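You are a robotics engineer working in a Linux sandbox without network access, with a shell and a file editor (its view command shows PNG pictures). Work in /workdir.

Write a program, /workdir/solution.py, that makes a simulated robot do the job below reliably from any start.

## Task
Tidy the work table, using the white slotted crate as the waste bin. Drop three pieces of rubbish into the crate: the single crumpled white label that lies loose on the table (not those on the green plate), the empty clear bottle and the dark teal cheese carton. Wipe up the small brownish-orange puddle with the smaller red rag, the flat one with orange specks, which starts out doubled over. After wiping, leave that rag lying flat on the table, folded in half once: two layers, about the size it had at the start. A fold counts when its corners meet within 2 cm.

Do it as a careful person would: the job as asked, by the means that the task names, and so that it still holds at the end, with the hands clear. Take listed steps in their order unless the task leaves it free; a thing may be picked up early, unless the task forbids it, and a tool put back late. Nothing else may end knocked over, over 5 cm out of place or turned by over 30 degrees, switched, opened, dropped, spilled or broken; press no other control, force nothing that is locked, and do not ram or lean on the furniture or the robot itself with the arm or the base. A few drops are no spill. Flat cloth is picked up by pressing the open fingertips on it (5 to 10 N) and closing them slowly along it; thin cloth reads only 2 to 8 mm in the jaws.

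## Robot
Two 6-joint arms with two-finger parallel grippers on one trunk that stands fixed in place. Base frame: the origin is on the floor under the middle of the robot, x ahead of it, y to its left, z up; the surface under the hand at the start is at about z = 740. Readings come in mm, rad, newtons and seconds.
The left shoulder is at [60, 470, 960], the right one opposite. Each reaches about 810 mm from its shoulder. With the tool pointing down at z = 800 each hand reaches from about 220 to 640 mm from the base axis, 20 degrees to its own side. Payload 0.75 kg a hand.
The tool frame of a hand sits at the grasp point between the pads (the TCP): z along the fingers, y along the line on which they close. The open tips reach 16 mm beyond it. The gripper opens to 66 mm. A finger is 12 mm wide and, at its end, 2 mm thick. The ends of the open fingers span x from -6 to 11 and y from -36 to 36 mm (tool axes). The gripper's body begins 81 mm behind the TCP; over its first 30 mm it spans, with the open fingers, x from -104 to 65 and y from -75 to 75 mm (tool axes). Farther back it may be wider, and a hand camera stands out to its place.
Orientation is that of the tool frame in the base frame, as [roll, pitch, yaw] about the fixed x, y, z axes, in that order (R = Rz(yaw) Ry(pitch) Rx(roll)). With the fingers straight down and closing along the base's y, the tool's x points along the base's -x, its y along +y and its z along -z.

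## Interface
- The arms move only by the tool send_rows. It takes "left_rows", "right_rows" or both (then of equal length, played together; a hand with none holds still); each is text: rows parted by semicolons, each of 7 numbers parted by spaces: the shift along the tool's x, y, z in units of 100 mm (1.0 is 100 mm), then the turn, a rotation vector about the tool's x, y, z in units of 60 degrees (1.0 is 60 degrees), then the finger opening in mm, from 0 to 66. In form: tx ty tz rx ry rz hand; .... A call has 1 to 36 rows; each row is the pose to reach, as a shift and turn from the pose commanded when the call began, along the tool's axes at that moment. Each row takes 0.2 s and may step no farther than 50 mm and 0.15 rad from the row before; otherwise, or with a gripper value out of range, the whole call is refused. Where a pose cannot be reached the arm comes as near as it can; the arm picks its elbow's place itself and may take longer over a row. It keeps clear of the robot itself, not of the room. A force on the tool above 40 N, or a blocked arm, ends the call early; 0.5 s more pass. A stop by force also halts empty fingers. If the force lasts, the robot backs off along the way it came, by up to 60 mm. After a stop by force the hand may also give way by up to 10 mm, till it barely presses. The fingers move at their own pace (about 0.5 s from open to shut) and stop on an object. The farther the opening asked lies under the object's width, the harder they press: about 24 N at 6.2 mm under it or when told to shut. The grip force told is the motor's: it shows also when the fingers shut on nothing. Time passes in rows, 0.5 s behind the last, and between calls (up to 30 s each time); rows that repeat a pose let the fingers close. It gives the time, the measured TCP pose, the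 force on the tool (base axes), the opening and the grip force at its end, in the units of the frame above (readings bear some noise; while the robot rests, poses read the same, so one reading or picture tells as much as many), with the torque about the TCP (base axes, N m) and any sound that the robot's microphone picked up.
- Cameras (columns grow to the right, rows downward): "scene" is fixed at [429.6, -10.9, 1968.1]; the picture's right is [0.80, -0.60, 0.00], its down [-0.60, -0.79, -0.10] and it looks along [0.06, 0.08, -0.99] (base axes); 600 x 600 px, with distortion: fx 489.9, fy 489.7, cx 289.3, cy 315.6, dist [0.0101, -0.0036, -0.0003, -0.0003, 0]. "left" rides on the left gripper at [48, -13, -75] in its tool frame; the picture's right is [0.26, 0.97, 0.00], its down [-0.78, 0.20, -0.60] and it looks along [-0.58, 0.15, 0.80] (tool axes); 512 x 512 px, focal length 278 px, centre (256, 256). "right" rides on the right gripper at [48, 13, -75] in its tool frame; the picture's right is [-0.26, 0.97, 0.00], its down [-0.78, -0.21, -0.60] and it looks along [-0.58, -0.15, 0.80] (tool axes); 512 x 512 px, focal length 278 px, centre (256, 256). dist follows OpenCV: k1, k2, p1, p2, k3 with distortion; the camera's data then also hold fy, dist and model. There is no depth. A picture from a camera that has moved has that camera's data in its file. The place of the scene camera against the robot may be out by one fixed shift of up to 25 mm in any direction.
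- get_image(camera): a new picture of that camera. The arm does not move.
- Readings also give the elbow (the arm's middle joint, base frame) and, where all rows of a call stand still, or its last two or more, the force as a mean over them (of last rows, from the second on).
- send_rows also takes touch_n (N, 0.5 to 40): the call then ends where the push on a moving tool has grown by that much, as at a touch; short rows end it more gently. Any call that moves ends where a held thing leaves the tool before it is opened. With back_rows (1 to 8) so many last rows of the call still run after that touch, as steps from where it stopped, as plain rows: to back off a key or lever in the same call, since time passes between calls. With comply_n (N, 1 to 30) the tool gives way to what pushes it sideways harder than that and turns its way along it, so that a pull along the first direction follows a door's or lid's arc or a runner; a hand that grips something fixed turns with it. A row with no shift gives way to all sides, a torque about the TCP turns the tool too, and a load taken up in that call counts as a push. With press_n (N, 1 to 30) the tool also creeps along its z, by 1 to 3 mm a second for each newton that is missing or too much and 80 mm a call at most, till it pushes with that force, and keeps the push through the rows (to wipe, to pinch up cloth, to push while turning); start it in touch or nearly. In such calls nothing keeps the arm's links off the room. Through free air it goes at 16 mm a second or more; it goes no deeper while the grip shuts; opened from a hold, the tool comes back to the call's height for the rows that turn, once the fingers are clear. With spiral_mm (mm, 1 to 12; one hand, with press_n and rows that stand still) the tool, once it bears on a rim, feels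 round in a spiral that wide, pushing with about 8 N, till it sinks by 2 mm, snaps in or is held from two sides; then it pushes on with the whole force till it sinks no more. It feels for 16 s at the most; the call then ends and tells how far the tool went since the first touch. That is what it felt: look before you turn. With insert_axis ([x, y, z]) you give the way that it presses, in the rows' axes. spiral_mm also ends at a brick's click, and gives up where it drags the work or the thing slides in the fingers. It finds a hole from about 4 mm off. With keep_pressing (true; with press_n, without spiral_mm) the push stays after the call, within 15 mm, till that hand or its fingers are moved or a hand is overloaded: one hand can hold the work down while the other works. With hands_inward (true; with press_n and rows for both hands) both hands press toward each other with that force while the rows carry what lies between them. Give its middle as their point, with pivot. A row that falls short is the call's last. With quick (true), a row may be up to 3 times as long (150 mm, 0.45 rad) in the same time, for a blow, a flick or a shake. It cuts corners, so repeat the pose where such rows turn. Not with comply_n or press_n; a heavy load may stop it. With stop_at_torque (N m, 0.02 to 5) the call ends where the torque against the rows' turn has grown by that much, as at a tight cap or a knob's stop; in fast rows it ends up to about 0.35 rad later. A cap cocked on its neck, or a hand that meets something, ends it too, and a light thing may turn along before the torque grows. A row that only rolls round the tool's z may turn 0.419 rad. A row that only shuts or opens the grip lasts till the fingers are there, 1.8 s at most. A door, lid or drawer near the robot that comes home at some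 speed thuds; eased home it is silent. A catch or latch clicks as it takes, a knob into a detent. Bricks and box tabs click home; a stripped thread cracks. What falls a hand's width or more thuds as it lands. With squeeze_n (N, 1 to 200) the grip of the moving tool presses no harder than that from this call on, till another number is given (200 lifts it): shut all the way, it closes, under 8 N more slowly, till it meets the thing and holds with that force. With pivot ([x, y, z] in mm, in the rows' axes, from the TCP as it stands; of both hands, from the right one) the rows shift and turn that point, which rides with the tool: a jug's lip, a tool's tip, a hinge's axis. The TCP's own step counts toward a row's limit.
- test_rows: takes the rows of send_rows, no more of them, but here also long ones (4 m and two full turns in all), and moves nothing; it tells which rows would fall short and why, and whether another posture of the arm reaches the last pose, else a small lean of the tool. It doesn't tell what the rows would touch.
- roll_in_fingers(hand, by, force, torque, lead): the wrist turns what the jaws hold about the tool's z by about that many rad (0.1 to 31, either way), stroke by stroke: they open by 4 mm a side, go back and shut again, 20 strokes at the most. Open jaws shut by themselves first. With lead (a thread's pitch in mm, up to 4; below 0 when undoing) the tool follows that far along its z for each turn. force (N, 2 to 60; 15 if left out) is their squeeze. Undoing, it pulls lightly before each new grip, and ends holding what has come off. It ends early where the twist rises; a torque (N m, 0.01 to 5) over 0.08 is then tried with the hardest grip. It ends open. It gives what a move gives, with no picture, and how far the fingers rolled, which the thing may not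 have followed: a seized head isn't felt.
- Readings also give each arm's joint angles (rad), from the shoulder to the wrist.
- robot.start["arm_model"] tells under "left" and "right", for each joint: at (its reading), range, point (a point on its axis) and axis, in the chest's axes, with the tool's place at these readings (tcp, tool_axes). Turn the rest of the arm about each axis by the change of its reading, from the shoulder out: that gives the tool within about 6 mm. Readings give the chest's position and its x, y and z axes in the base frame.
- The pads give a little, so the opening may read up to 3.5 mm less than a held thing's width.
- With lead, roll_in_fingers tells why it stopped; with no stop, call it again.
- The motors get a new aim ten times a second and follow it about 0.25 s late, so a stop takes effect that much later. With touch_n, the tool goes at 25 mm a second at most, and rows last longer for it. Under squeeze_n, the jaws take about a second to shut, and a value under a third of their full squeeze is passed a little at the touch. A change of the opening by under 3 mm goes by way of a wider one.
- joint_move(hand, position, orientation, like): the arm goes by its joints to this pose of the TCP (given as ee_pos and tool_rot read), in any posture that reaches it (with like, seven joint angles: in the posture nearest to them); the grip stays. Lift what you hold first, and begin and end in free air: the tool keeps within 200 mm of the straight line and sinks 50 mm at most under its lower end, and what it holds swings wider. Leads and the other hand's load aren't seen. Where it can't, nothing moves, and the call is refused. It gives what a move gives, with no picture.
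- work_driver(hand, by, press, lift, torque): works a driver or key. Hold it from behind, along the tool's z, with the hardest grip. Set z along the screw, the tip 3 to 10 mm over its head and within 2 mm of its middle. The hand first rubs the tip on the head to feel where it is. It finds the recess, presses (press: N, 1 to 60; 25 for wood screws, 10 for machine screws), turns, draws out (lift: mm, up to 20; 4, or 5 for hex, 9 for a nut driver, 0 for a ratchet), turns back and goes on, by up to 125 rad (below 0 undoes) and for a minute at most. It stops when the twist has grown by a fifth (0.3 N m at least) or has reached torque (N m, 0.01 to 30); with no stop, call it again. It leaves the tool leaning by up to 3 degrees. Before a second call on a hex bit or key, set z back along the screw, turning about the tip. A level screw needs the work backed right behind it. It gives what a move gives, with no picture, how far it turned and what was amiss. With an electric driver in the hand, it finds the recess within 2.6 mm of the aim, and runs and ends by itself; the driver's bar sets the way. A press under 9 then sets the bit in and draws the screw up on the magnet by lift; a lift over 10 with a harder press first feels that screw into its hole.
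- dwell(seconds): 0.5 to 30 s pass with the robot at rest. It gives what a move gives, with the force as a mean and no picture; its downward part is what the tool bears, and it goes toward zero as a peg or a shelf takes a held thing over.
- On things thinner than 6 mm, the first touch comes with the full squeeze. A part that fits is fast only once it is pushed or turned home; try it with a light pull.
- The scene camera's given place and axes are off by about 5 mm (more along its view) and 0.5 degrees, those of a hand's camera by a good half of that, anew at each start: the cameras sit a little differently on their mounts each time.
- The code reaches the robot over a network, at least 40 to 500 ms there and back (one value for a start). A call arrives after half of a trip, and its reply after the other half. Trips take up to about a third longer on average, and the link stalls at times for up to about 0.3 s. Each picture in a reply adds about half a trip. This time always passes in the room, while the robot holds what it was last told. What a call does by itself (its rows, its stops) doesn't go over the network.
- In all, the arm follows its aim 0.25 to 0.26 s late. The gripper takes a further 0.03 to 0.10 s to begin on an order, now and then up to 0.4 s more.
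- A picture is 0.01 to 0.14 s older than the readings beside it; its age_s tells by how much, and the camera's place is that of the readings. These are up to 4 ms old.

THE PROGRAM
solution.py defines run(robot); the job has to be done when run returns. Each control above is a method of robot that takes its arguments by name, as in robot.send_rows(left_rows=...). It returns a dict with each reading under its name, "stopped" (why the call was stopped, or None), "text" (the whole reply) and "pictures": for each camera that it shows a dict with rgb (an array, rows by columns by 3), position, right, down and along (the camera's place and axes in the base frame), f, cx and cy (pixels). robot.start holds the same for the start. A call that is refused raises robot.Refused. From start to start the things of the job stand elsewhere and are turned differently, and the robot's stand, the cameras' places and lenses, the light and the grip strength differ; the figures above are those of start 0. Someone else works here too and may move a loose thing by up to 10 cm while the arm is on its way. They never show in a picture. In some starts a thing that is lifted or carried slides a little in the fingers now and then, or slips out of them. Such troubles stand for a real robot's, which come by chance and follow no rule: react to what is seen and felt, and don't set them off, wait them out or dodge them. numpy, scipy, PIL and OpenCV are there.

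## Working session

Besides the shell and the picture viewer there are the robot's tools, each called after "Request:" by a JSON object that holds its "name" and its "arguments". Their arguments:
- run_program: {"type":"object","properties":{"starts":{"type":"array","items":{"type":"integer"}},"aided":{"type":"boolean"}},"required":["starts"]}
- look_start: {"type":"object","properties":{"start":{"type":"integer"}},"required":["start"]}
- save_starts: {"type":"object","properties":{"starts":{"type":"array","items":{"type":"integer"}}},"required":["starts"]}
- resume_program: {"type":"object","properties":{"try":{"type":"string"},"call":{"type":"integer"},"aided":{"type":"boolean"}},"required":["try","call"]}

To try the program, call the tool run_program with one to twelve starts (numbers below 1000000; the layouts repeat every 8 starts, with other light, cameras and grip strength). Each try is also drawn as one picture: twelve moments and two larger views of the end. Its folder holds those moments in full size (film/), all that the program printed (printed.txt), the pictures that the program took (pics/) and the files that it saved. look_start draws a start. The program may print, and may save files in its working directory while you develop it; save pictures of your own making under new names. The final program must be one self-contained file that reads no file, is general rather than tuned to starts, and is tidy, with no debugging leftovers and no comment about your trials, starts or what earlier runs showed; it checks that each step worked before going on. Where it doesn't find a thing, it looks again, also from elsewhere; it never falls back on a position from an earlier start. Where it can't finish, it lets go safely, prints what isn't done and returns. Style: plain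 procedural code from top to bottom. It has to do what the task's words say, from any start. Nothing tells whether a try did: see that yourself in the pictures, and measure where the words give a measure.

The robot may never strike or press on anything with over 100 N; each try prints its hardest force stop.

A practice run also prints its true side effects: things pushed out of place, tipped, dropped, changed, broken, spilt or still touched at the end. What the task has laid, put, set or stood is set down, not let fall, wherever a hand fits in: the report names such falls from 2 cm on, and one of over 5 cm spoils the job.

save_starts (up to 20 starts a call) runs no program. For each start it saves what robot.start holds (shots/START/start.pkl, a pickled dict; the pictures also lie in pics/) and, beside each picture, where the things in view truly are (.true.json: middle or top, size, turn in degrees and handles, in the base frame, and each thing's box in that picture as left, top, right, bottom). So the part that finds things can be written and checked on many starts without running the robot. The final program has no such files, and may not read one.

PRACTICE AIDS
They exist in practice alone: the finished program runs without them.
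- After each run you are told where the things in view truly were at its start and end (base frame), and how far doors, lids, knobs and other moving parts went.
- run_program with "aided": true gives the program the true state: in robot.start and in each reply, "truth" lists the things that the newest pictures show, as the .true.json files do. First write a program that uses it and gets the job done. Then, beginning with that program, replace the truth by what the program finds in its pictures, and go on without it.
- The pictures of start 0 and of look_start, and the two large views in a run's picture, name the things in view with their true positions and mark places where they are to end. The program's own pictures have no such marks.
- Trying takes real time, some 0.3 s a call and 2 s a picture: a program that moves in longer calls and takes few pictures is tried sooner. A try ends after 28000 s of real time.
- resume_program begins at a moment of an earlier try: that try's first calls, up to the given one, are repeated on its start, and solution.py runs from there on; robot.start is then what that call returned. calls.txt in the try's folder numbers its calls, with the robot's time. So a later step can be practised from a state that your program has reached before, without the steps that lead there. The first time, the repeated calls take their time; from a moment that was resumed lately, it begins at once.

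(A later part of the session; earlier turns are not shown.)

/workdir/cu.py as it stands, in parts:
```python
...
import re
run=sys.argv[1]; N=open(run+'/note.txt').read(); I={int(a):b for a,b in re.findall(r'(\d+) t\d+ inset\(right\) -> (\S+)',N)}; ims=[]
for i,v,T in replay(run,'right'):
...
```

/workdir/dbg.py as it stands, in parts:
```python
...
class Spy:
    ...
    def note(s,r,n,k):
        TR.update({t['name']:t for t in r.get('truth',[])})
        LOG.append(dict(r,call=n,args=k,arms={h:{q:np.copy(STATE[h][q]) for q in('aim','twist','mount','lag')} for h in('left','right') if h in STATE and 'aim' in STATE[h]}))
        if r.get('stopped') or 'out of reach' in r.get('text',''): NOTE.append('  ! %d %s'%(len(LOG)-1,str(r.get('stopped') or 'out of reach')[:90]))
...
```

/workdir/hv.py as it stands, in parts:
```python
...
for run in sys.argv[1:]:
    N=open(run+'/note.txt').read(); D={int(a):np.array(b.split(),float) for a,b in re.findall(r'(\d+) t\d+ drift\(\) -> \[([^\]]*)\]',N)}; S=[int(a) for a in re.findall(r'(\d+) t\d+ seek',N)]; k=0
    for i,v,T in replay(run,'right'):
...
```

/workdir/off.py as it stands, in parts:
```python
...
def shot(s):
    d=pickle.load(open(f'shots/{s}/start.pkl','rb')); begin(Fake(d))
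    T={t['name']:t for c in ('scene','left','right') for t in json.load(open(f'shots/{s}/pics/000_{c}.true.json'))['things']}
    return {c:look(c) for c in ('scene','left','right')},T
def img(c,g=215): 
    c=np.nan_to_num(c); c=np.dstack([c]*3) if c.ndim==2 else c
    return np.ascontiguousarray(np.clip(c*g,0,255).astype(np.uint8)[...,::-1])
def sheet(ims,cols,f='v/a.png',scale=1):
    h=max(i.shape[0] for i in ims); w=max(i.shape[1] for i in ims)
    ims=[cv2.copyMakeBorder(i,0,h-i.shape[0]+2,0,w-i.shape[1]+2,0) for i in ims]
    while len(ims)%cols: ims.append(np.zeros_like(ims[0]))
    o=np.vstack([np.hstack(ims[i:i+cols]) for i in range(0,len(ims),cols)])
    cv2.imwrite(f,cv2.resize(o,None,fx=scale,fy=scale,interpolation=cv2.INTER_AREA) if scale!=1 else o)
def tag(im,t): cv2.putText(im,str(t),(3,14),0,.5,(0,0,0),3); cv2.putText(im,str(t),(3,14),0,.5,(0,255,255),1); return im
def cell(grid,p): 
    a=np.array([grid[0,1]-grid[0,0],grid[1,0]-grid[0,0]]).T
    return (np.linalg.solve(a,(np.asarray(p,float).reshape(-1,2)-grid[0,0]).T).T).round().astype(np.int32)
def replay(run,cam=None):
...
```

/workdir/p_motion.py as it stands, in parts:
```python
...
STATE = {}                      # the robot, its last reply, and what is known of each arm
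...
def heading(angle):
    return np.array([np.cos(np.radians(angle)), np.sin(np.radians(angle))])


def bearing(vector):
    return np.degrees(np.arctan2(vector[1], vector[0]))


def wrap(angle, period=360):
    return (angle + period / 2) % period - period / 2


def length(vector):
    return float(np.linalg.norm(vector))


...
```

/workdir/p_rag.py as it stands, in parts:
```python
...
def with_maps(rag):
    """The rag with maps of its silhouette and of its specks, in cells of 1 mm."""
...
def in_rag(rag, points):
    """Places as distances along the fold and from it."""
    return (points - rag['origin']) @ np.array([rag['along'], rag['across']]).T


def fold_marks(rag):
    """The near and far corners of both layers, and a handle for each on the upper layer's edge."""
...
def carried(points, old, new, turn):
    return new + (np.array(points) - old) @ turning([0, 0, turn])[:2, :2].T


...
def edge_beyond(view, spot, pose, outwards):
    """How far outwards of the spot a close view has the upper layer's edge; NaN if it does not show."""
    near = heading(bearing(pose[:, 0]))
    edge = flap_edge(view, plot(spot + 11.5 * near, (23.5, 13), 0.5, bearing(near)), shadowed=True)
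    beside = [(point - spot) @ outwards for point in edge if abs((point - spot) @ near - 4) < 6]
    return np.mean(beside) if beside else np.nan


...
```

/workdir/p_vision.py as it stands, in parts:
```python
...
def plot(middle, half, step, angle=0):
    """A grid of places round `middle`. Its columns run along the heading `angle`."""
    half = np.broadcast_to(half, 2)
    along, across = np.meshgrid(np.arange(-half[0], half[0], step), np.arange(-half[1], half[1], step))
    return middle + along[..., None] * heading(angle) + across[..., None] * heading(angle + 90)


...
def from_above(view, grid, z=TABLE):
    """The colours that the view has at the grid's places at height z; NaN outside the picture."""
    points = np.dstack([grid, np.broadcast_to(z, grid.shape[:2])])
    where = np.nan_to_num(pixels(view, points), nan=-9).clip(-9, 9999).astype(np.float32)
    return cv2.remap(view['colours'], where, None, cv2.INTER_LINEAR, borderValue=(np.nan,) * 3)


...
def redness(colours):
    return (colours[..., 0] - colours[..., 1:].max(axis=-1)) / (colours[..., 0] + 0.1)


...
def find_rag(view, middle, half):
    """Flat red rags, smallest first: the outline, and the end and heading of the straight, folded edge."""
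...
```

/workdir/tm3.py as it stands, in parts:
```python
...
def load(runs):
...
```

```bash
cd /workdir && cat p_things.py; cat rs.sh; cat sm.sh; cat off.py; cat rv.py; cat ed.py; ls runs | tail -30
```

```text
# ---------------------------------------------------------------- crate and rubbish

def beyond(points, middle, angle, sides):
    """How far the points lie outside a rectangle; negative inside."""
    offset = np.asarray(points)[..., :2] - middle
    return np.maximum(abs(offset @ heading(angle)) - sides[0] / 2, abs(offset @ heading(angle + 90)) - sides[1] / 2)


def find_crate(view, middle, half):
    """The crate, by its rim: a thin rectangle that is a little bluer than all round it."""
    grid = plot(middle, np.add(half, 280), 3.0)
    colours = blur(from_above(view, grid, CRATE_TOP), 1)
    blue = (colours[..., 2] - colours[..., :2].mean(axis=-1)) / (colours.mean(axis=-1) + 0.1)
    blue = np.where(colours.min(axis=-1) > 0.3, blue, -0.05).clip(-0.05, 0.1)
    ridge = cv2.morphologyEx(np.float32(blue), cv2.MORPH_TOPHAT, disc(5)).clip(0, 0.025) / 0.025
    best = {'score': 0}
    for angle in np.arange(0, 180, 1.5):
        outside = beyond(plot(np.zeros(2), 300, 3.0), 0, angle, CRATE)
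        rim, border = (outside > -14) & (outside < 0), (outside > 2) & (outside < 16)
        score = cv2.filter2D(ridge, -1, np.float32(rim / rim.sum() - border / border.sum()),
                             borderType=cv2.BORDER_CONSTANT)
        if score.max() > best['score']:
            best = {'score': score.max(), 'middle': grid.reshape(-1, 2)[score.argmax()], 'angle': angle}
    return best if best['score'] > 0.16 else None


def find_hub(view, middle):
    """The yellowish boss in the middle of the crate's floor."""
    grid = plot(middle, 90, 1.0)
    colours = blur(from_above(view, grid, CRATE_FLOOR), 1.5)
    if not np.isfinite(colours).any():
        return None
    for patch in patches(tan(colours) > np.nanmedian(tan(colours)) + 0.06, grid):
        if 13 < patch['short'] and patch['long'] < 32 and bare(colours)[surround(patch, 1.0, 6, 20)].mean() > 0.6:
            return patch['middle']
    return None


def print_shade(colours):
    return tan(colours).clip(-0.2, 0.6)


def find_carton(view, middle, half):
    """Teal and orange boxes of the carton's size, on whichever face they lie; the best fit first."""
    step, grid = search_grid(middle, half)
    found = []
    for long, short, height in CARTON_FACES:
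        colours = from_above(view, grid, TABLE + height)
        red, green, blue = np.moveaxis(colours, -1, 0)
        teal = (np.minimum(green, blue) - red > 0.1 * green + 0.015) & (abs(blue - green) < 0.3 * green) & (green < 0.6)
        orange = (tan(colours) > 0.35) & (green > 0.42 * red) & (red > green) & (red > 0.45)
        table, flat = bare(colours), height < 40
        boxes = patches(grown(grown(binary_fill_holes(grown(teal | orange, 4 / step)), -9 / step), 5 / step), grid)
        if flat and view['camera'] == 'scene':      # from afar the glossy teal turns grey, but the stripe shows
            boxes += patches(grown(grown(orange, -2), 2), grid)
        for patch in (patch for patch in boxes if 0.55 < patch['long'] / long < 1.25 and patch['short'] < 85):
            misfit = abs(patch['long'] / long - 1) + abs(patch['short'] / short - 1)
            alone = table[surround(patch, step, 8, 40)].mean()
            if (flat and (misfit < 0.75 and teal[patch['mask']].mean() > 0.15 or view['camera'] == 'scene' and alone > 0.3)
                    or misfit < 0.25 and alone > 0.55):
                found.append(dict(patch, z=TABLE + height, sides=(long, short), misfit=misfit + 0.1 * (not flat)))
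    return sorted(found, key=lambda patch: patch['misfit'])


def black_patches(view, middle, half, z, radius):
    """Black things at height z that stand alone and are wider than twice the radius, in any light."""
    step, grid = search_grid(middle, half)
    colours = from_above(view, grid, z)
    for limit in (0.3, 0.42, 0.52):
        black = (colours.max(axis=-1) < limit) & (np.ptp(colours, axis=-1) < 0.09)
        for patch in patches(grown(grown(black, -radius / step), radius / step), grid):
            if patch['long'] < 75 and np.isfinite(colours[surround(patch, step, 0, 2)]).all():
                if black[surround(patch, step, 8, 30)].mean() < 0.1:
                    yield patch


def upright_caps(view, middle, half):
    """The caps of standing bottles. A slanting view adds a cap's side, on the near side of its top."""
    for patch in black_patches(view, middle, half, BOTTLE_TOP, 7):
        sight = np.r_[patch['middle'], BOTTLE_TOP] - stance(view)[0]
        away, beside = heading(bearing(sight)), heading(bearing(sight) + 90)
        along, across = patch['outline'] @ away, patch['outline'] @ beside
        size = np.ptp(across)
        if 26 < size < 42 and -7 < np.ptp(along) - size < 7 + 22 * length(sight[:2]) / abs(sight[2]):
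            top = (along.max() - size / 2) * away + (across.min() + size / 2) * beside
            yield dict(patch, middle=top, z=BOTTLE_TOP, lying=False)


def lying_caps(view, middle, half):
    """The caps of bottles that lie on the table, with the heading from the cap to the body."""
    for patch in black_patches(view, middle, half, BOTTLE_AXIS, 5):
        if 26 < patch['long'] < 42 and 13 < patch['short'] < 32:
            grid = plot(patch['middle'], 160, 1.5)
            shade = from_above(view, grid, BOTTLE_AXIS).mean(axis=-1)
            detail = np.nan_to_num(abs(blur(shade, 0.7) - blur(shade, 3))).clip(0, 0.03)
            angles = patch['angle'] + np.r_[60:121:3, 240:301:3]
            body = [detail[beyond(grid, patch['middle'] + 80 * heading(angle), angle, (120, 50)) < 0].mean()
                    for angle in angles]
            if max(body) > 0.008:
                yield dict(patch, angle=angles[np.argmax(body)], z=BOTTLE_AXIS, lying=True)


def find_bottle(view, middle, half):
    """Bottles that have no coloured drink in them, by their black caps."""
    found = []
    for cap in (*upright_caps(view, middle, half), *lying_caps(view, middle, half)):
        if cap['lying']:
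            body = from_above(view, plot(cap['middle'] + 80 * heading(cap['angle']), (60, 20), 4, cap['angle']), cap['z'])
        else:
            body = np.concatenate([from_above(view, plot(cap['middle'], 20, 3), TABLE + z) for z in (15, 50, 85, 110)])
        body = body[(body.max(axis=-1) > 0.45) | (np.ptp(body, axis=-1) > 0.12)]
        if len(body) > 30 and np.mean(np.ptp(body, axis=-1) > 0.17) < 0.3:
            found.append(cap)
    return found


def find_label(view, middle, half):
    """Scraps of printed paper that lie alone on the smooth table, whose white is a little pinker."""
    grid = plot(middle, half, 1.0)
    colours = blur(from_above(view, grid, TABLE + 3), 0.6)
    bright = colours.mean(axis=-1) + 0.05
    pale = grown((np.ptp(colours, axis=-1) < 0.13) & (blur(bright, 1) > 0.33), -3)
    if view['camera'] == 'scene' or not pale.any():
        return []
    shade = np.where(pale, np.log(bright), np.nan)
    detail = blur(abs(blur(shade, 0.7) - blur(shade, 2.5)), 2)
    green = (colours[..., 1] - (colours[..., 0] + colours[..., 2]) / 2) / bright
    plate = grid[grown(green > 0.25, -3) & (colours[..., 1] > 0.35)]
    green = np.where(pale, blur(green, 1.5), np.median(green[pale]))
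    green -= cv2.medianBlur(np.uint8(np.clip(128 + 2000 * green, 0, 255)), 91) / 2000 - 0.064
    found = []
    masks = pale & (green > 0.008) | (detail > 0.022), pale & (detail > 0.02)       # shadows are greenish too
    for patch in (patch for mask in masks for patch in patches(grown(grown(grown(mask, 2), -5), 3), grid)):
        inside = patch['mask']
        if not (150 < patch['area'] < 2400 and patch['long'] < 60 and patch['short'] > 14 and pale[inside].mean() > 0.9):
            continue
        ring = detail[surround(patch, 1.0, 7, 22) & np.isfinite(bright)]
        busy, quiet = np.nanmean(detail[inside]), np.sum(ring < 0.009) / (len(ring) + 400)
        alone = quiet > 0.45 and np.isfinite(bright[surround(patch, 1.0, 0, 4)]).all()
        on_plate = np.sum(np.linalg.norm(plate - patch['middle'], axis=1) < 125) > 100
        by_bottle = KNOWN.get('bottle') and length(patch['middle'] - KNOWN['bottle']['middle']) < 50
        if busy > 0.008 and green[inside].mean() > 0.004 and alone and not (on_plate or by_bottle):
            found.append(dict(patch, z=TABLE + 3, score=min(busy, 0.02) * quiet * np.sqrt(patch['area'])))
    return sorted(found, key=lambda patch: -patch['score'])


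def label_shift(label, view):
    """How far the label's print is in a closer view from where it was seen; None if the place is bare."""
    old, new = (np.log(from_above(source, plot(label['middle'], 56, 0.5), label['z']).mean(axis=-1) + 0.05)
                for source in (label['view'], view))
    old, new = (np.nan_to_num(blur(shade, 2.5) - blur(shade, 7)).clip(-0.06, 0.06) for shade in (old, new))
    _, score, _, where = cv2.minMaxLoc(cv2.matchTemplate(new, old[64:-64, 64:-64], cv2.TM_CCOEFF_NORMED))
    if score > 0.6:
        return 0.5 * np.array(where) - 32
    return np.zeros(2) if new[90:-90, 90:-90].std() > 0.5 * old[90:-90, 90:-90].std() else None
# ./rs.sh 041 -> rag pinches per start
for r in runs/$1*; do echo "$r: $(grep -h 'shut(left\|label_stayed\|gained' $r/note.txt | sed 's/.*shut(left.*\] w/w/; s/.*label_stayed(left) ->/stay/; s/.*crate_has_gained(\(.\).*-> \(.\).*/\1\2/' | tr '\n' ' ') $(grep -h 'calibrate(right' $r/note.txt | sed 's/.*None//')"; grep -h "inset\|shut(right\|marks_now" $r/note.txt | sed 's/.*inset(right) ->//; s/.*shut(right.*at \[ *\([0-9]*\).*\] w/ x\1 w/; s/.*seen \(\[[^]]*\]\).* = \(\[[^]]*\]\) top \([0-9]*\).*/ S\1 T\2 \3\n/;s/.*seen \(\[[^]]*\]\) *$/ S\1 700/' | tr -d '\n' | sed 's/ g \([0-9]*\)\.[0-9]/ g\1/g; s/\] \(7[0-9][0-9]\)/] \1\n/g; s/\. / /g; s/\.\]/]/g'; done
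# ./sm.sh 033 -> summary of label pinches, stops and rag pinches
for r in runs/$1*; do echo "== $r  stops $(grep -c '!' $r/note.txt) takes $(grep -c 'take_' $r/note.txt) lands-failed $(grep -c 'pull_upper_layer(right) -> None' $r/note.txt)"; grep -h "shut(left\|gained\|shut(right\|pull_upper\|marks_now" $r/note.txt | sed 's/shut([a-z]*) -> None at .*\] w/w/; s/pull_upper_layer(right) ->/L/; s/TRUE \[[^]]*\] =//; s/open.*//; s/marks_now() ->//; s/crate_has_gained() ->//; s/^[0-9]* t[0-9]*//' | awk '/seen/{sub(/\] .*/,"]"); print; next}{printf "%s|",$0}'; done | cut -c1-170
# offline harness: exec the program parts, replay logged pictures
import pickle,glob,sys,json,numpy as np,cv2
src=''.join(open(f).read() for f in ['p_motion.py','p_vision.py']+[f for f in ['p_things.py','p_job.py','p_rag.py'] if glob.glob(f)])
exec(src)
np.set_printoptions(suppress=True,precision=1,linewidth=200)
class Fake:
    def __init__(s,start): s.start=start; s.now=start
    def get_image(s,camera): return s.now
def views(run,cam=None):
    "yield (index, view, truth) of a logged run; the reading is the last before the picture"
    L=pickle.load(open(run+'/log.pkl','rb')); f=Fake(L[0]); begin(f); T={}
    for i,r in enumerate(L):
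        T.update({t['name']:t for t in r.get('truth',[])})
        if 'left_ee_pos' in r: STATE['reply']=r
        for c in r.get('pictures',{}):
            if cam in (None,c): f.now=r; yield i,look(c),dict(T)
def shot(s):
    d=pickle.load(open(f'shots/{s}/start.pkl','rb')); begin(Fake(d))
    T={t['name']:t for c in ('scene','left','right') for t in json.load(open(f'shots/{s}/pics/000_{c}.true.json'))['things']}
    return {c:look(c) for c in ('scene','left','right')},T
def img(c,g=215): 
    c=np.nan_to_num(c); c=np.dstack([c]*3) if c.ndim==2 else c
    return np.ascontiguousarray(np.clip(c*g,0,255).astype(np.uint8)[...,::-1])
def sheet(ims,cols,f='v/a.png',scale=1):
    h=max(i.shape[0] for i in ims); w=max(i.shape[1] for i in ims)
    ims=[cv2.copyMakeBorder(i,0,h-i.shape[0]+2,0,w-i.shape[1]+2,0) for i in ims]
    while len(ims)%cols: ims.append(np.zeros_like(ims[0]))
    o=np.vstack([np.hstack(ims[i:i+cols]) for i in range(0,len(ims),cols)])
    cv2.imwrite(f,cv2.resize(o,None,fx=scale,fy=scale,interpolation=cv2.INTER_AREA) if scale!=1 else o)
def tag(im,t): cv2.putText(im,str(t),(3,14),0,.5,(0,0,0),3); cv2.putText(im,str(t),(3,14),0,.5,(0,255,255),1); return im
def cell(grid,p): 
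    a=np.array([grid[0,1]-grid[0,0],grid[1,0]-grid[0,0]]).T
    return (np.linalg.solve(a,(np.asarray(p,float).reshape(-1,2)-grid[0,0]).T).T).round().astype(np.int32)
def replay(run,cam=None):
    "like views, with the calibration that the program had at the time"
    L=pickle.load(open(run+'/log.pkl','rb')); T={}
    if 'left' in L[0].get('pictures',{}) and L[0]['t']<1: f=Fake(L[0])
    else: f=Fake(pickle.load(open(sorted(glob.glob('runs/*_start'+run.split('start')[1]+'/log.pkl'))[0],'rb'))[0])
    begin(f)
    for i,r in enumerate(L):
        T.update({t['name']:t for t in r.get('truth',[])})
        if 'left_ee_pos' in r: STATE['reply']=r
        for h,a in r.get('arms',{}).items(): STATE[h].update({k:np.copy(x) for k,x in a.items()})
        if i:
            for c in r.get('pictures',{}):
                f.now=r; v=look(c); v['whole']=np.float32(r['pictures'][c]['rgb'])/STATE['white'][c]
                if cam in (None,c): yield i,v,dict(T)
def cached():
    shot(0)
    for tg,v,T,arm in pickle.load(open('cache.pkl','rb')):
        if arm: STATE[v['camera']].update(arm)
        yield tg,dict(v,colours=np.float32(v['colours'])),T
# usage: rv.py run... -> overhead ortho views of the rag with true corners
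from off import *
ims=[]; n=int(sys.argv[1])
for run in sys.argv[2:]:
    W=[(i,v,T,dict(STATE['right'])) for i,v,T in replay(run,'right') if v['tcp'][2]>900 and 'small rag' in T]
    c0=np.array(W[0][2]['small rag']['centre']); W=[w for w in W if length(np.array(w[2]['small rag']['centre'])-c0)>100 and length(w[1]['tcp'][:2]-w[2]['small rag']['centre'][:2])<60] or W
    K=[]; 
    for w in W:
        c=np.array(w[2]['small rag']['own_corners'])
        if K and abs(c-K[-1][0]).max()<2.5: K[-1]=(c,w)
        else: K.append((c,w))
    c=K[0][0]; a=bearing(c[3]-c[0])+11; m=c[:,:2].mean(0)-12*heading(a-90)
    for c,(i,v,T,arm) in K[1:][:n]:
        STATE['right']=arm; g=plot(m,[128,66],.6,a); C=from_above(v,g,743); R=np.nan_to_num(C[...,0]); med=np.median(R[redness(C)>.5]); im=img(np.dstack([(R/med-.45)/.85]*3),255); im[~(redness(C)>.3)]=(120,60,0)
        for k,p in enumerate(cell(g,c[:,:2])): cv2.circle(im,tuple(p),2,(0,0,255),-1); cv2.putText(im,str(k),tuple(p+4),0,.4,(0,255,255))
        ims.append(tag(im,'%s:%d gaps %s top %d'%(run[5:],i,np.linalg.norm(c[[1,2]]-c[[0,3]],axis=1).round(),T['small rag']['top_z'])))
sheet(ims,3)
def sub(f,a,b):
    s=open(f).read(); assert s.count(a)==1,(f,a,s.count(a)); open(f,'w').write(s.replace(a,b))
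def between(f,a,b,new):
    s=open(f).read(); i=s.index(a); j=s.index(b,i) if b else len(s); open(f,'w').write(s[:i]+new+s[j:])
038_start126
039_start127
039_start129
039_start132
039_start134
039_start140
039_start148
039_start156
040_start160
040_start161
040_start162
040_start163
040_start164
040_start165
040_start166
040_start167
040_start175
040_start183
041_start168
041_start169
041_start170
041_start171
041_start172
041_start173
042_start169
043_start140
044_start169
045_start169
046_start169
047_start140
```

```bash
cd /workdir && python rv.py 3 runs/039_start140 runs/040_start175 runs/041_start169 && ./rs.sh 040 | cut -c1-220; cat runs/047_start140/note.txt | cut -c1-200
```

```text
runs/040_start160: w 1.5 g 12.5 lF lF bT cT   [-1.2 -0.6 -0. ] [-7.4  3.4 -0.2]
 9.1  x318 w 1.1 g26 S[13  8] T[14 10] 755
runs/040_start161: w 1.4 g 32.3 lT bT cT   [ 1.3  2.4 -0. ] [-2.4  0.1  6.8]
 9.7  x313 w 1.0 g33 S[15 10] T[14  8] 756
runs/040_start162: w 0.0 g 20.9 stay True  w 1.1 g 27.2 lT bT cT   [-0.4 -3.4 -0. ] [-4.7 -1.4  0.6]
 11.6  8.8  x310 w 0.8 g27 S[15 15] T[14 17] 762
runs/040_start163: w 1.4 g 33.4 lT bT cT   [-1.7 -1.9 -0. ] [-0.9 -0.2 -1. ]
 10.1  x318 w 1.2 g33 S[14 12] T[13 13] 756
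runs/040_start164: w 3.1 g 3.4 lT bT cT   [-1.1  0.4 -0. ] [-2.2 -3.7  2.9]
 10.4  x313 w 1.4 g17 S[16  9] T[14  8] 757
runs/040_start165: w 1.4 g 32.8 lT bT cT   [-0.5 -0.9 -0. ] [-0.   4.5  2.2]
 10.5  x316 w 1.6 g32 S[21 39] T[21 36] 752
 11.5  10.8  x335 w 1.6 g33 S[17 23] T[20 38] 757
 13.7  8.8  x268 w 1.8 g29 S[16 26] T[18 38] 755
 10.9  9.4  x388 w 1.8 g32 S[17 21] T[19 36] 756
 11.7  8.8  x388 w 1.8 g33 S[17 23] T[19 33] 755
 10.3  x276 w 2.1 g33 S[16 22] T[17 35] 756
 9.3  x363 w 1.8 g32 S[17 19] T[18 31] 757
 11.1  11.1  9.1  x365 w 1.8 g33 S[16 19] T[18 29] 757
runs/040_start166: w 1.5 g 27.8 lT bT cT   [ 0.8 -0.4  0. ] [-1.1  0.9  4. ]
 10.7  x316 w 1.1 g19 S[14  3] T[13  7] 755
runs/040_start167: w 1.4 g 32.7 lT bT cT   [1.5 1.5 0. ] [ 0.7 -2.8  3.6]
 10.0  x321 w 1.3 g32 S[15 15] T[14 16] 758
runs/040_start175: w 0.0 g 16.9 stay True  w 1.5 g 22.0 lT bT cT   [1.8 1.5 0. ] [-7.2 -3.5  3.7]
 9.4  x317 w 1.1 g22 S[20  9] T[22 13] 754
 10.1  x339 w 1.1 g0 S[17  6] T[21  9] 758
runs/040_start183: w 0.0 g 15.4 stay True  w 1.7 g 20.1 lT bT cT   [1.3 1.3 0. ] [-2.1 -2.2  2.5]
 10.2  x325 w 1.4 g20 S[12  4] T[13  6] 754
3 t120 seek(right find_rag) -> {middle=[322.4 -75. ] long=210.9 short=84.7 angle=344.0 z=743.0} [328 -81 743]
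7 t125 drift() -> [-3.5 -5.5] 
14 t134 inset(right) -> 5.7 
19 t139 drift() -> [-3. -6.] 
28 t151 inset(right) -> 7.5 
33 t156 drift() -> [-3. -6.] 
44 t170 inset(right) -> 6.9 
49 t174 drift() -> [-4.  -6.5] 
54 t181 inset(right) -> 9.2 
54 t181 land(right) -> True 
55 t185 shut(right 3) -> None at [244.5 -68.5 761.5] w 0.6 g 32.4
63 t195 pull_upper_layer(right) -> 1 TRUE [12. -6.  3. -2.] = [13.  5.] top 756 open 0.6
65 t197 seek(right find_rag) -> {middle=[316.7 -75.2] long=217.6 short=84.6 angle=351.2 z=743.0} [322 -81 743]
```

View /workdir/v/a.png

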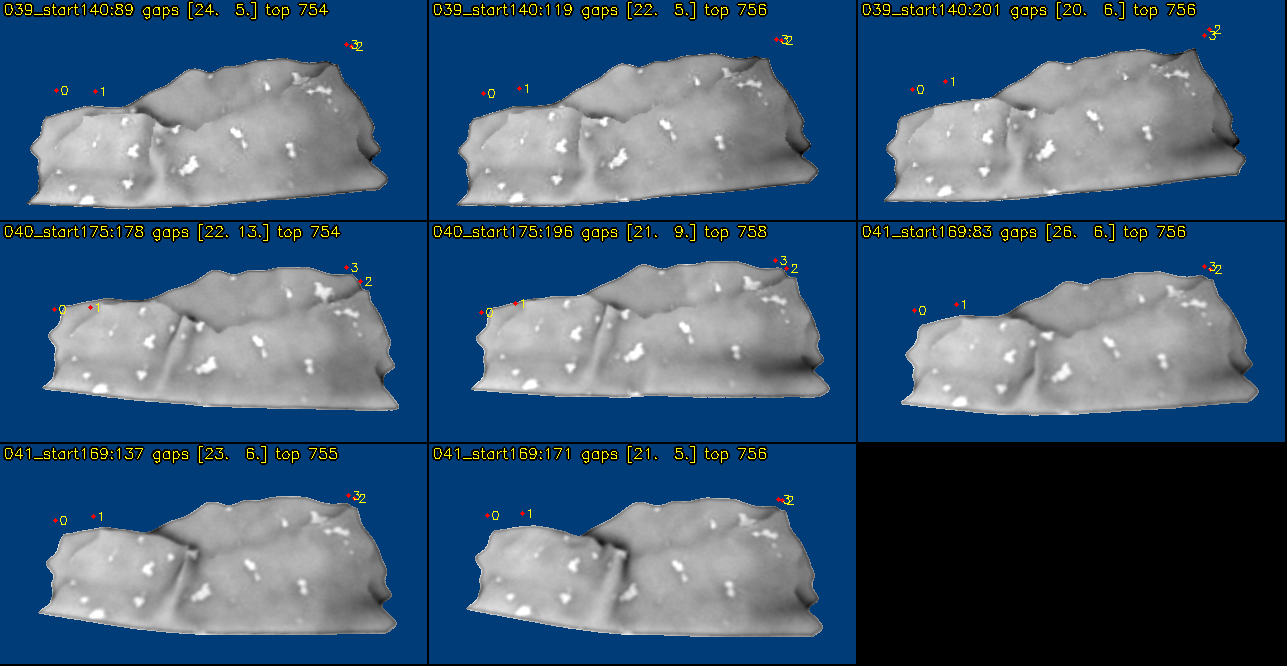

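```bash
cd /workdir && cat t26.py; sed -n 1,60p runs/046_start169/note.txt | cut -c1-160; cat ne.py
```

```text
import subprocess,re,glob,numpy as np,collections
runs=sorted(glob.glob('runs/03[3789]*')+glob.glob('runs/04*')+glob.glob('runs/030*')+glob.glob('runs/026*')+glob.glob('runs/024*'))
out=subprocess.run(['python','t17.py']+runs,capture_output=True,text=True).stdout
TW={}
for r in runs:
    try: m=re.search(r'calibrate\(right\) -> None \[([^\]]*)\]',open(r+'/note.txt').read()); TW[r[5:].replace('_start',':')]=np.array(m[1].split(),float)
    except Exception: pass
rows=collections.defaultdict(list)
for l in out.split('\n'):
    m=re.match(r'inset *([-\d.]+) (\S+?) *#(\d) L(\d).*roll *([-\d.]+) w([\d.]+) g *(\d+) (\w+) +(.*)',l)
    if m and m[3]=='0' and m[2] in TW: rows[m[4]].append((float(m[1]),m[2],float(m[5]),TW[m[2]][0],m[6],m[7],m[9]))
for k in sorted(rows):
    print('L'+k,'mean twist x %.1f'%np.mean([r[3] for r in rows[k]]))
    for r in rows[k]:
        if 7<r[0]<11.5: print('   in%.1f %s roll%.1f tw%.1f w%s g%s %s'%r)
3 t118 seek(right find_rag) -> {middle=[ 331.7 -179.3] long=212.4 short=82.2 angle=344.2 z=743.0} [ 330 -178  743]
7 t122 drift() -> [-6. -2.] 
13 t131 inset(right) -> 11.4 
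18 t136 drift() -> [-7. -3.] 
24 t145 inset(right) -> 10.6 
29 t150 drift() -> [-6.5 -3.5] 
35 t160 inset(right) -> 9.3 
35 t160 land(right) -> True 
36 t164 shut(right 3) -> None at [ 247.3 -170.4  758.7] w 0.0 g 20.9
41 t172 pull_upper_layer(right) -> 0 TRUE [23.  6.  3. -1.] = [24.  5.] top 756 open 0.59
43 t173 seek(right find_rag) -> {middle=[ 327.1 -179.7] long=211.7 short=82.6 angle=352.2 z=743.0} [ 324 -177  743]
47 t178 drift() -> [-6. -2.] 
53 t187 inset(right) -> 3.8 
58 t192 drift() -> [-7.  -3.5] 
66 t204 inset(right) -> 6.6 
71 t209 drift() -> [-7.  -5.5] 
77 t218 inset(right) -> 12.9 
82 t223 drift() -> [-9.5 -6. ] 
90 t234 inset(right) -> 4.2 
95 t240 land(right) -> False 
95 t240 pull_upper_layer(right) -> None TRUE [21.  5.  3. -1.] = [21.  5.] top 756 open 0.59
97 t242 seek(right find_rag) -> {middle=[ 323.1 -180.4] long=212.3 short=82.6 angle=359.0 z=743.0} [ 319 -178  743]
from off import *
ims=[]
for run,idx in (('runs/041_start169',(None,83)),('runs/039_start140',(89,)),('runs/040_start175',(178,)),('runs/040_start163',(-1,))):
    N=open(run+'/note.txt').read(); import re
    f=int(re.search(r'(\d+) t\d+ fold_marks',N)[1]); l=int(re.findall(r'(\d+) t\d+ marks_now',N)[-1]); idx=[f if k is None else l if k==-1 else k for k in idx]
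    for i,v,T in replay(run,'right'):
        if i not in idx+[f]: continue
        rag=dict(find_rag(v,np.array(T['small rag']['centre'][:2]),180)[0],view=v)
        if i==f: rag0=rag; marks=fold_marks(rag)
        if i not in idx: continue
        now=marks if i==f else marks_now(rag0,marks,rag)
        g=plot(rag['origin']+45*rag['along']+35*rag['across'],(55,45),.4,rag['angle']); C=from_above(v,g,743); R=np.nan_to_num(C[...,0]); med=np.median(R[redness(C)>.5]); im=img(np.dstack([(R/med-.7)/.5]*3),255); im[~(redness(C)>.3)]=(120,60,0)
        for p in cell(g,[now['under'][0],now['over'][0],now['handles'][2]]): cv2.circle(im,tuple(p),2,(0,0,255),-1)
        ims.append(tag(im,run[5:]+':%d'%i)); print(in_rag(rag,now['under'][0]),in_rag(rag,now['over'][0]))
sheet(ims,5)
```

```bash
cd /workdir && cat > t27.py <<'EOF'
# the traced edge at the near end in the first view of each fold
from off import *
import re
ims=[]
for run in sorted(glob.glob('runs/039*')+glob.glob('runs/040*')+glob.glob('runs/041*')):
    N=open(run+'/note.txt').read(); m=re.search(r'(\d+) t\d+ fold_marks',N)
    if not m: continue
    f=int(m[1])
    for i,v,T in replay(run,'right'):
        if i!=f: continue
        rag=dict(find_rag(v,np.array(T['small rag']['centre'][:2]),180)[0],view=v); marks=fold_marks(rag)
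        tr=marks['edge']; sh=tr[:,0]/rag['long']; part=tr[abs(sh-.11)<.03]
        g=plot(rag['origin']+35*rag['along']+40*rag['across'],(40,35),.4,rag['angle']); C=from_above(v,g,743); R=np.nan_to_num(C[...,0]); med=np.median(R[redness(C)>.5]); im=img(np.dstack([(R/med-.7)/.5]*3),255); im[~(redness(C)>.3)]=(120,60,0)
        P=rag['origin']+tr@np.array([rag['along'],rag['across']])
        for p in cell(g,P)[::5]: cv2.circle(im,tuple(p),0,(0,0,255),-1)
        cv2.circle(im,tuple(cell(g,marks['over'][0])[0]),2,(0,255,0),-1)
        ims.append(tag(im,run[5:])); print(run[5:],'over',in_rag(rag,marks['over'][0]),'h',part.mean(0),'slope %.0f'%bearing(part[-1]-part[0]), 'rel',part.mean(0)-in_rag(rag,marks['over'][0]))
        break
sheet(ims,8)
EOF
python t27.py
```

```text
039_start127 over [29. 45.] h [22.7 42.7] slope 41 rel [-6.2 -2.2]
039_start129 over [28.5 44.5] h [23.  42.2] slope 41 rel [-5.5 -2.3]
039_start132 over [28.  44.5] h [23.  42.7] slope 41 rel [-5.  -1.8]
039_start134 over [29.5 45.5] h [23.2 42.8] slope 39 rel [-6.2 -2.7]
039_start140 over [28.5 46. ] h [23.3 43.9] slope 41 rel [-5.2 -2.1]
039_start148 over [29. 45.] h [23.  42.3] slope 41 rel [-6.  -2.7]
039_start156 over [30.5 45.5] h [23.3 41.8] slope 40 rel [-7.2 -3.7]
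040_start160 over [29.  44.5] h [23.  42.2] slope 43 rel [-6.  -2.3]
040_start161 over [31.  45.5] h [23.3 41.9] slope 40 rel [-7.8 -3.6]
040_start162 over [29.  45.5] h [23.3 43.2] slope 41 rel [-5.8 -2.3]
040_start163 over [29.  46.5] h [23.3 44.2] slope 39 rel [-5.8 -2.3]
040_start164 over [28.5 45. ] h [23.2 42.8] slope 43 rel [-5.2 -2.2]
040_start165 over [29.5 46. ] h [23.  42.7] slope 40 rel [-6.5 -3.3]
040_start166 over [30.5 45.5] h [23.3 42. ] slope 43 rel [-7.3 -3.5]
040_start167 over [28.5 45. ] h [23.  42.7] slope 40 rel [-5.5 -2.3]
040_start175 over [28.5 44.5] h [23.  42.6] slope 44 rel [-5.5 -1.9]
040_start183 over [28. 44.] h [23.  42.7] slope 43 rel [-5.  -1.3]
041_start168 over [28. 44.] h [23.  42.3] slope 40 rel [-5.  -1.7]
041_start169 over [28.5 44.5] h [23.  42.3] slope 41 rel [-5.5 -2.2]
041_start170 over [29.5 45.5] h [23.5 43. ] slope 38 rel [-6.  -2.5]
041_start171 over [27.5 44.5] h [23.  43.8] slope 35 rel [-4.5 -0.7]
041_start172 over [28. 44.] h [23.  42.1] slope 44 rel [-5.  -1.9]
041_start173 over [30.  45.5] h [23.3 42. ] slope 43 rel [-6.7 -3.5]
```

View /workdir/v/a.png

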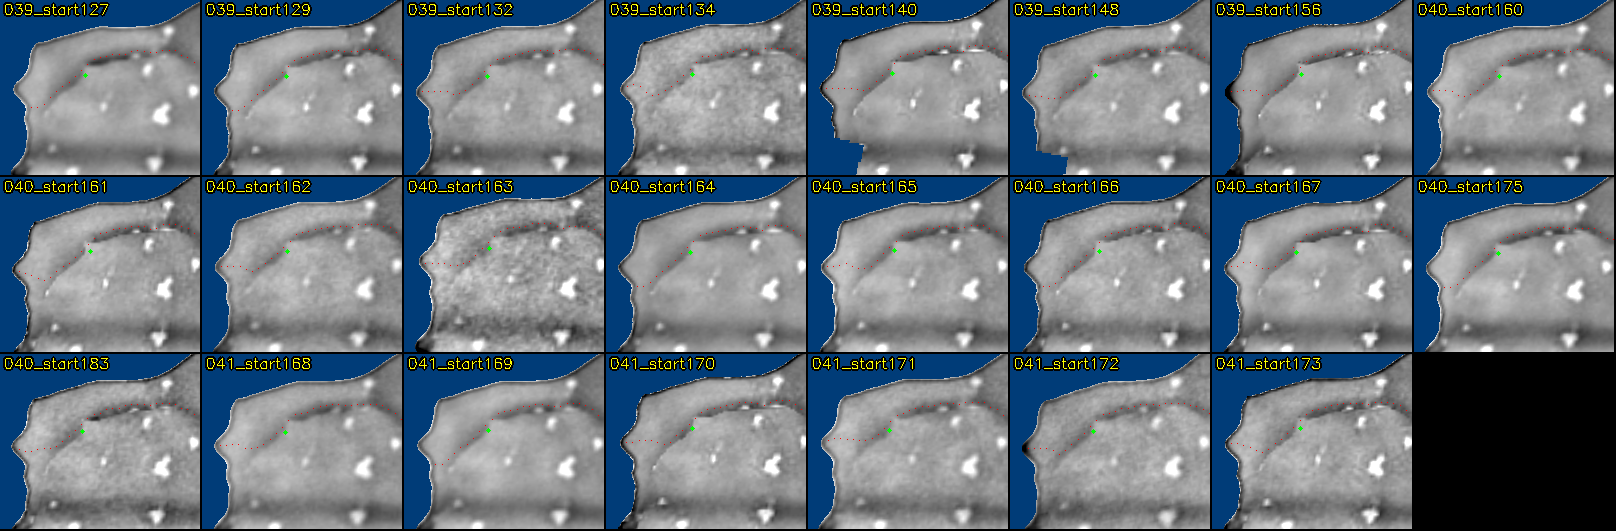

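```bash
cd /workdir && cat tm3.py; nproc
```

```text
# usage: tm3.py [v] -> error statistics of marks_now on cached rag states, with jitter
from tm import *
import os,multiprocessing as mp
def load(runs):
    D=pickle.load(open('rag_cache3.pkl','rb')) if os.path.exists('rag_cache3.pkl') else {}
    n=len(D)
    for r in runs:
        if r not in D:
            try:
                K=states(r); K=K[:1]+[k for k in K[1:] if k['top']<768][-2:] if len(K)>3 else K
                if '030_start36' in r: K=[states(r)[i] for i in(0,2,4,5)]
                for k in K: k['view']={q:x for q,x in k['view'].items() if q!='whole'}; k['arm']={q:x for q,x in k['arm'].items() if q!='brightest'}
                D[r]=K
            except Exception as e: D[r]=[]
    if len(D)>n: pickle.dump(D,open('rag_cache3.pkl','wb'))
    return D
def one(run):
    K=D[run]; out=[]; rng=np.random.default_rng(0)
    if len(K)<2: return out
    for rep in range(2):
        again=lambda k:(STATE.update(right=k['arm']),dict(find_rag(k['view'],k['middle']+rng.normal(0,5,2),235)[0],view=k['view']))[1]
        first=again(K[0]); marks=fold_marks(first)
        for k in K[1:]:
            c=k['true']; now=marks_now(first,marks,again(k))
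            g=in_rag(first,now['over']-now['under']+first['origin']).ravel(); tg=in_rag(first,(c[[1,2]]-c[[0,3]])[:,:2]+first['origin']).ravel()
            out.append((run[5:],k['i'],g,tg))
    return out
if __name__=='__main__':
    D=load([r for p in('021','022','024','026_start3[145]','03[0-9]','04[0-9]') for r in sorted(glob.glob('runs/'+p+'*')) if os.path.exists(r+'/log.pkl')]); shot(0); cv2.setNumThreads(1)
    R=sum(mp.Pool(2).map(one,list(D),1),[]); E=np.array([g-t for _,_,g,t in R]); L=np.array([np.hypot(g[::2],g[1::2])-np.hypot(t[::2],t[1::2]) for _,_,g,t in R])
    print(len(E),'mean',E.mean(0),'sd',E.std(0),'max',abs(E).max(0),'| length mean',L.mean(0),'sd',L.std(0),'min',L.min(0))
    seen=set()
    for (run,i,g,t),e in zip(R,E):
        if abs(e).max()>float(sys.argv[1] if len(sys.argv)>1 else 6) and (run,i) not in seen: seen.add((run,i)); print(run,i,'err',e.round(),'seen',np.hypot(g[::2],g[1::2]).round(),'true',np.hypot(t[::2],t[1::2]).round())
2
```

```bash
cd /workdir && cat tm.py; cat > t28.py <<'EOF'
# near-gap tracking error for different radii of the near corner's piece
import tm3
from tm3 import *
def variant(rag,marks,latest,R):
    track = functools.partial(follow, with_maps(rag), marks, with_maps(latest))
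    middle, flap = marks['under'].mean(axis=0), marks['over'].mean(axis=0)
    moved, turned = latest['centre'] - rag['centre'], wrap(latest['angle'] - rag['angle'], 180)
    at, turn = track('silhouette', (-12, 99), middle, 125, middle + moved, turned + np.arange(-15, 16, 1.5))
    under = track('silhouette', (-40,99),marks['under'][0],50,carried(marks['under'], middle, at, turn)[0], turn + np.arange(-12, 13, 2), 20)[0]
    at, turn = track('specks', (-99, 1), flap, 110, flap + moved + 8 * rag['across'], turned + np.arange(-24, 13, 2))
    g=carried(marks['over'], flap, at, turn)[0]
    return [track('specks', (-99, 1), marks['over'][0], r, g, turn + np.arange(-12, 13, 1.5), reach)[0]-under for r,reach in R]
RS=((64,16),(52,16),(46,16),(46,20))
def one(run):
    K=D[run]; out=[]
    if len(K)<2: return out
    again=lambda k:(STATE.update(right=k['arm']),dict(find_rag(k['view'],k['middle'],235)[0],view=k['view']))[1]
    first=again(K[0]); marks=fold_marks(first)
    for k in K[1:]:
        c=k['true']; G=variant(first,marks,again(k),RS)
        out.append((run[5:],k['i'],[length(g) for g in G],length(c[1]-c[0]),wrap(marks['headings']-first['angle'])))
    return out
D=load([r for p in('024','03[0-9]','04[01]') for r in sorted(glob.glob('runs/'+p+'*')) if os.path.exists(r+'/log.pkl')]); shot(0); cv2.setNumThreads(1)
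R=sum(mp.Pool(2).map(one,[r for r in D if r[5:8]>='024' and r[5:8]<='041'],1),[])
S=np.array([r[2] for r in R]); T=np.array([r[3] for r in R]); E=S-T[:,None]
print(len(R),'mean',E.mean(0),'sd',E.std(0)); print('slopes',np.mean([r[4] for r in R],0),np.min([r[4] for r in R],0),np.max([r[4] for r in R],0))
for r in R:
    if 16<r[3]<24 or max(r[2])>16 and r[3]<=16: print(r[0],r[1],np.array(r[2]),'true %.1f'%r[3])
EOF
time python t28.py
```

```text
# usage: tm.py run... -> test fold_marks / marks_now against the true corners
from off import *
def states(run):
    W=[(i,v,T,dict(STATE['right'])) for i,v,T in replay(run,'right') if v['tcp'][2]>900 and 'small rag' in T]
    c0=np.array(W[0][2]['small rag']['centre']); K=[]
    for i,v,T,arm in W:
        t=T['small rag']; c=np.array(t['own_corners'])
        if length(np.array(t['centre'])-c0)<100: continue
        STATE['right']=arm; r=find_rag(v,np.array(t['centre'][:2]),230)
        if not r: continue
        r=dict(r[0],view=v,i=i,true=c,tc=np.array(t['centre'][:2]),top=t['top_z'],arm=arm)
        if K and abs(c-K[-1]['true']).max()<2.5: K[-1]=r
        else: K.append(r)
    return K
if __name__=='__main__':
  for run in sys.argv[1:]:
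    K=states(run); first=K[0]
    for r in K:
        c=r['true']; STATE['right']=r['arm']
        if r is first: marks=now=fold_marks(r)
        else: now=marks_now(first,marks,r)
        g=in_rag(first,now['over']-now['under']+first['origin']).ravel(); tg=in_rag(first,(c[[1,2]]-c[[0,3]])[:,:2]+first['origin']).ravel()
        print(run[5:],r['i'],'seen',g.round(),np.hypot(g[::2],g[1::2]).round(),'true',tg.round(),np.hypot(tg[::2],tg[1::2]).round())
98 mean [-0.4 -0.4 -0.4 -0.4] sd [2.1 2.  2.  2. ]
slopes [ 14.7  -8.1  13.3 -18.1 -15.2] [  9.1 -18.4   2.4 -20.  -20. ] [20.   0.  20.  -7.1 -9.5]
024_start18 64 [16.8 17.5 17.5 17.5] true 15.3
024_start20 72 [22.4 22.4 22.4 22.4] true 21.2
024_start21 73 [19.5 19.9 19.9 19.9] true 20.2
026_start34 186 [19.7 19.7 19.7 19.7] true 20.2
030_start33 349 [22.3 21.1 21.1 21.1] true 23.4
030_start33 368 [21.6 21.6 21.6 21.6] true 23.7
030_start34 249 [19.2 18.6 18.6 18.6] true 18.0
030_start36 238 [17.3 17.3 17.3 17.3] true 19.1
030_start36 257 [8. 8. 8. 8.] true 20.6
030_start37 298 [17.3 17.3 17.3 17.3] true 18.1
030_start37 317 [16.7 16.7 16.7 16.7] true 17.1
030_start39 238 [19.4 19.4 19.4 19.4] true 18.6
030_start39 260 [18.8 18.8 18.8 18.8] true 18.3
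030_start43 303 [19.5 19.5 19.5 19.5] true 22.3
030_start43 322 [20.3 20.3 20.3 20.3] true 21.0
033_start43 169 [20.4 20.4 20.4 20.4] true 20.2
033_start46 250 [16.1 16.1 16.1 16.1] true 15.5
037_start108 249 [19.9 19.9 19.9 19.9] true 20.3
037_start108 269 [20.4 20.4 20.3 20.3] true 21.2
037_start109 162 [20.8 20.8 20.8 20.8] true 20.4
037_start110 270 [16.9 16.9 16.9 16.9] true 21.1
037_start110 292 [15.5 15.5 15.5 15.5] true 20.2
038_start116 201 [16.1 16.1 16.1 16.1] true 15.0
038_start116 261 [16.6 16.6 16.6 16.6] true 15.7
038_start119 67 [21.6 21.6 21.6 21.6] true 20.6
038_start124 307 [17.6 17.6 17.6 17.6] true 20.3
038_start124 342 [18.9 18.9 18.9 18.9] true 21.6
038_start126 186 [20.2 20.2 20.2 20.2] true 22.4
038_start126 223 [12. 12. 12. 12.] true 16.1
039_start132 86 [21.6 21.6 21.6 21.6] true 21.5
039_start140 201 [16.8 17.9 17.9 17.9] true 20.3
039_start156 89 [16.9 16.9 16.9 16.9] true 15.7
040_start165 332 [16.5 16.5 16.5 16.5] true 17.9
040_start165 373 [17.  17.  16.4 16.4] true 17.9
040_start175 178 [19.6 20.5 20.5 20.5] true 22.4
040_start175 196 [17.5 17.5 17.5 17.5] true 21.4
041_start169 171 [17.6 18.6 18.6 18.6] true 21.1
041_start169 189 [15.6 16.6 16.6 16.6] true 20.5
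041_start170 96 [16.7 16.7 16.3 16.3] true 15.6
041_start171 81 [18.9 18.  18.9 18.9] true 20.2
real	1m35.083s
user	2m32.575s
sys	0m3.910s
```

```bash
cd /workdir && cat > t29.py <<'EOF'
# hover corrections at the first handle
from off import *
import re
for run in sorted(glob.glob('runs/039*')+glob.glob('runs/040*')+glob.glob('runs/041*')):
    N=open(run+'/note.txt').read(); m=re.search(r'(\d+) t\d+ fold_marks',N)
    if not m: continue
    f=int(m[1]); end=int(re.search(r'(\d+) t\d+ pull_upper',N)[1]); D={int(a):np.array(b.split(),float) for a,b in re.findall(r'(\d+) t\d+ drift\(\) -> \[([^\]]*)\]',N)}; I={int(a):float(b) for a,b in re.findall(r'(\d+) t\d+ inset\(right\) -> (\S+)',N)}; out=[]
    for i,v,T in replay(run,'right'):
        if i==f: rag=dict(find_rag(v,np.array(T['small rag']['centre'][:2]),180)[0],view=v); marks=fold_marks(rag); o=heading(marks['headings'][0]-90)
        if f<i<end and i in D: out.append('d%s e%.1f'%(D[i],edge_beyond(v,marks['handles'][0]+D[i],STATE['right']['twist']@v['tool'],o)))
        if f<i<end and i in I: out.append('in%.1f |'%I[i])
        if i>end: break
    print(run[5:],*out)
EOF
python t29.py
```

```text
039_start127 d[ 3.  -1.5] e-0.1 in8.6 |
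039_start129 d[ 5. -2.] e-0.1 in8.3 |
039_start132 d[-3.  -2.5] e0.5 in8.4 |
039_start134 d[-0.5 -6. ] e0.4 in9.5 |
039_start140 d[ 3.5 -6. ] e-0.7 in7.6 | d[ 4.  -4.5] e-0.0 in9.8 |
039_start148 d[-2.5 -8.5] e-0.3 in8.6 |
039_start156 d[ 2.5 -9. ] e0.1 in9.7 |
040_start160 d[ 3.5 -8. ] e0.2 in9.1 |
040_start161 d[-1.  -2.5] e0.1 in9.7 |
040_start162 d[ 1.  -7.5] e0.7 in11.6 | d[ 2.5 -9. ] e0.7 in8.8 |
040_start163 d[  1. -10.] e0.8 in10.1 |
040_start164 d[ 1.5 -5. ] e0.8 in10.4 |
040_start165 d[ 0. -3.] e0.3 in10.5 |
040_start166 d[ 1.5 -5.5] e0.7 in10.7 |
040_start167 d[1. 5.] e0.7 in10.0 |
040_start175 d[-1.5  2. ] e-0.2 in9.4 |
040_start183 d[3.5 1.5] e0.1 in10.2 |
041_start168 d[-0.5 -3. ] e1.5 in10.2 | d[-0.5 -3.5] e2.4 in11.0 |
041_start169 d[-4.  -1.5] e-0.1 in8.9 | d[-3.5 -1.5] e0.7 in9.1 | d[-4. -1.] e1.4 in11.1 |
041_start170 d[ 1. -5.] e1.2 in9.8 | d[ 2.5 -6. ] e1.8 in9.5 | d[ 2.5 -9. ] e0.6 in11.0 |
041_start171 d[ 0.  -4.5] e0.4 in10.3 | d[-0.5 -4.5] e1.9 in10.9 |
041_start172 d[ 0.5 -5.5] e0.3 in9.5 | d[ 0.5 -5.5] e0.4 in10.9 |
041_start173 d[ 1.5 -1.5] e0.5 in8.6 | d[ 2.5 -2.5] e1.3 in11.3 |
```

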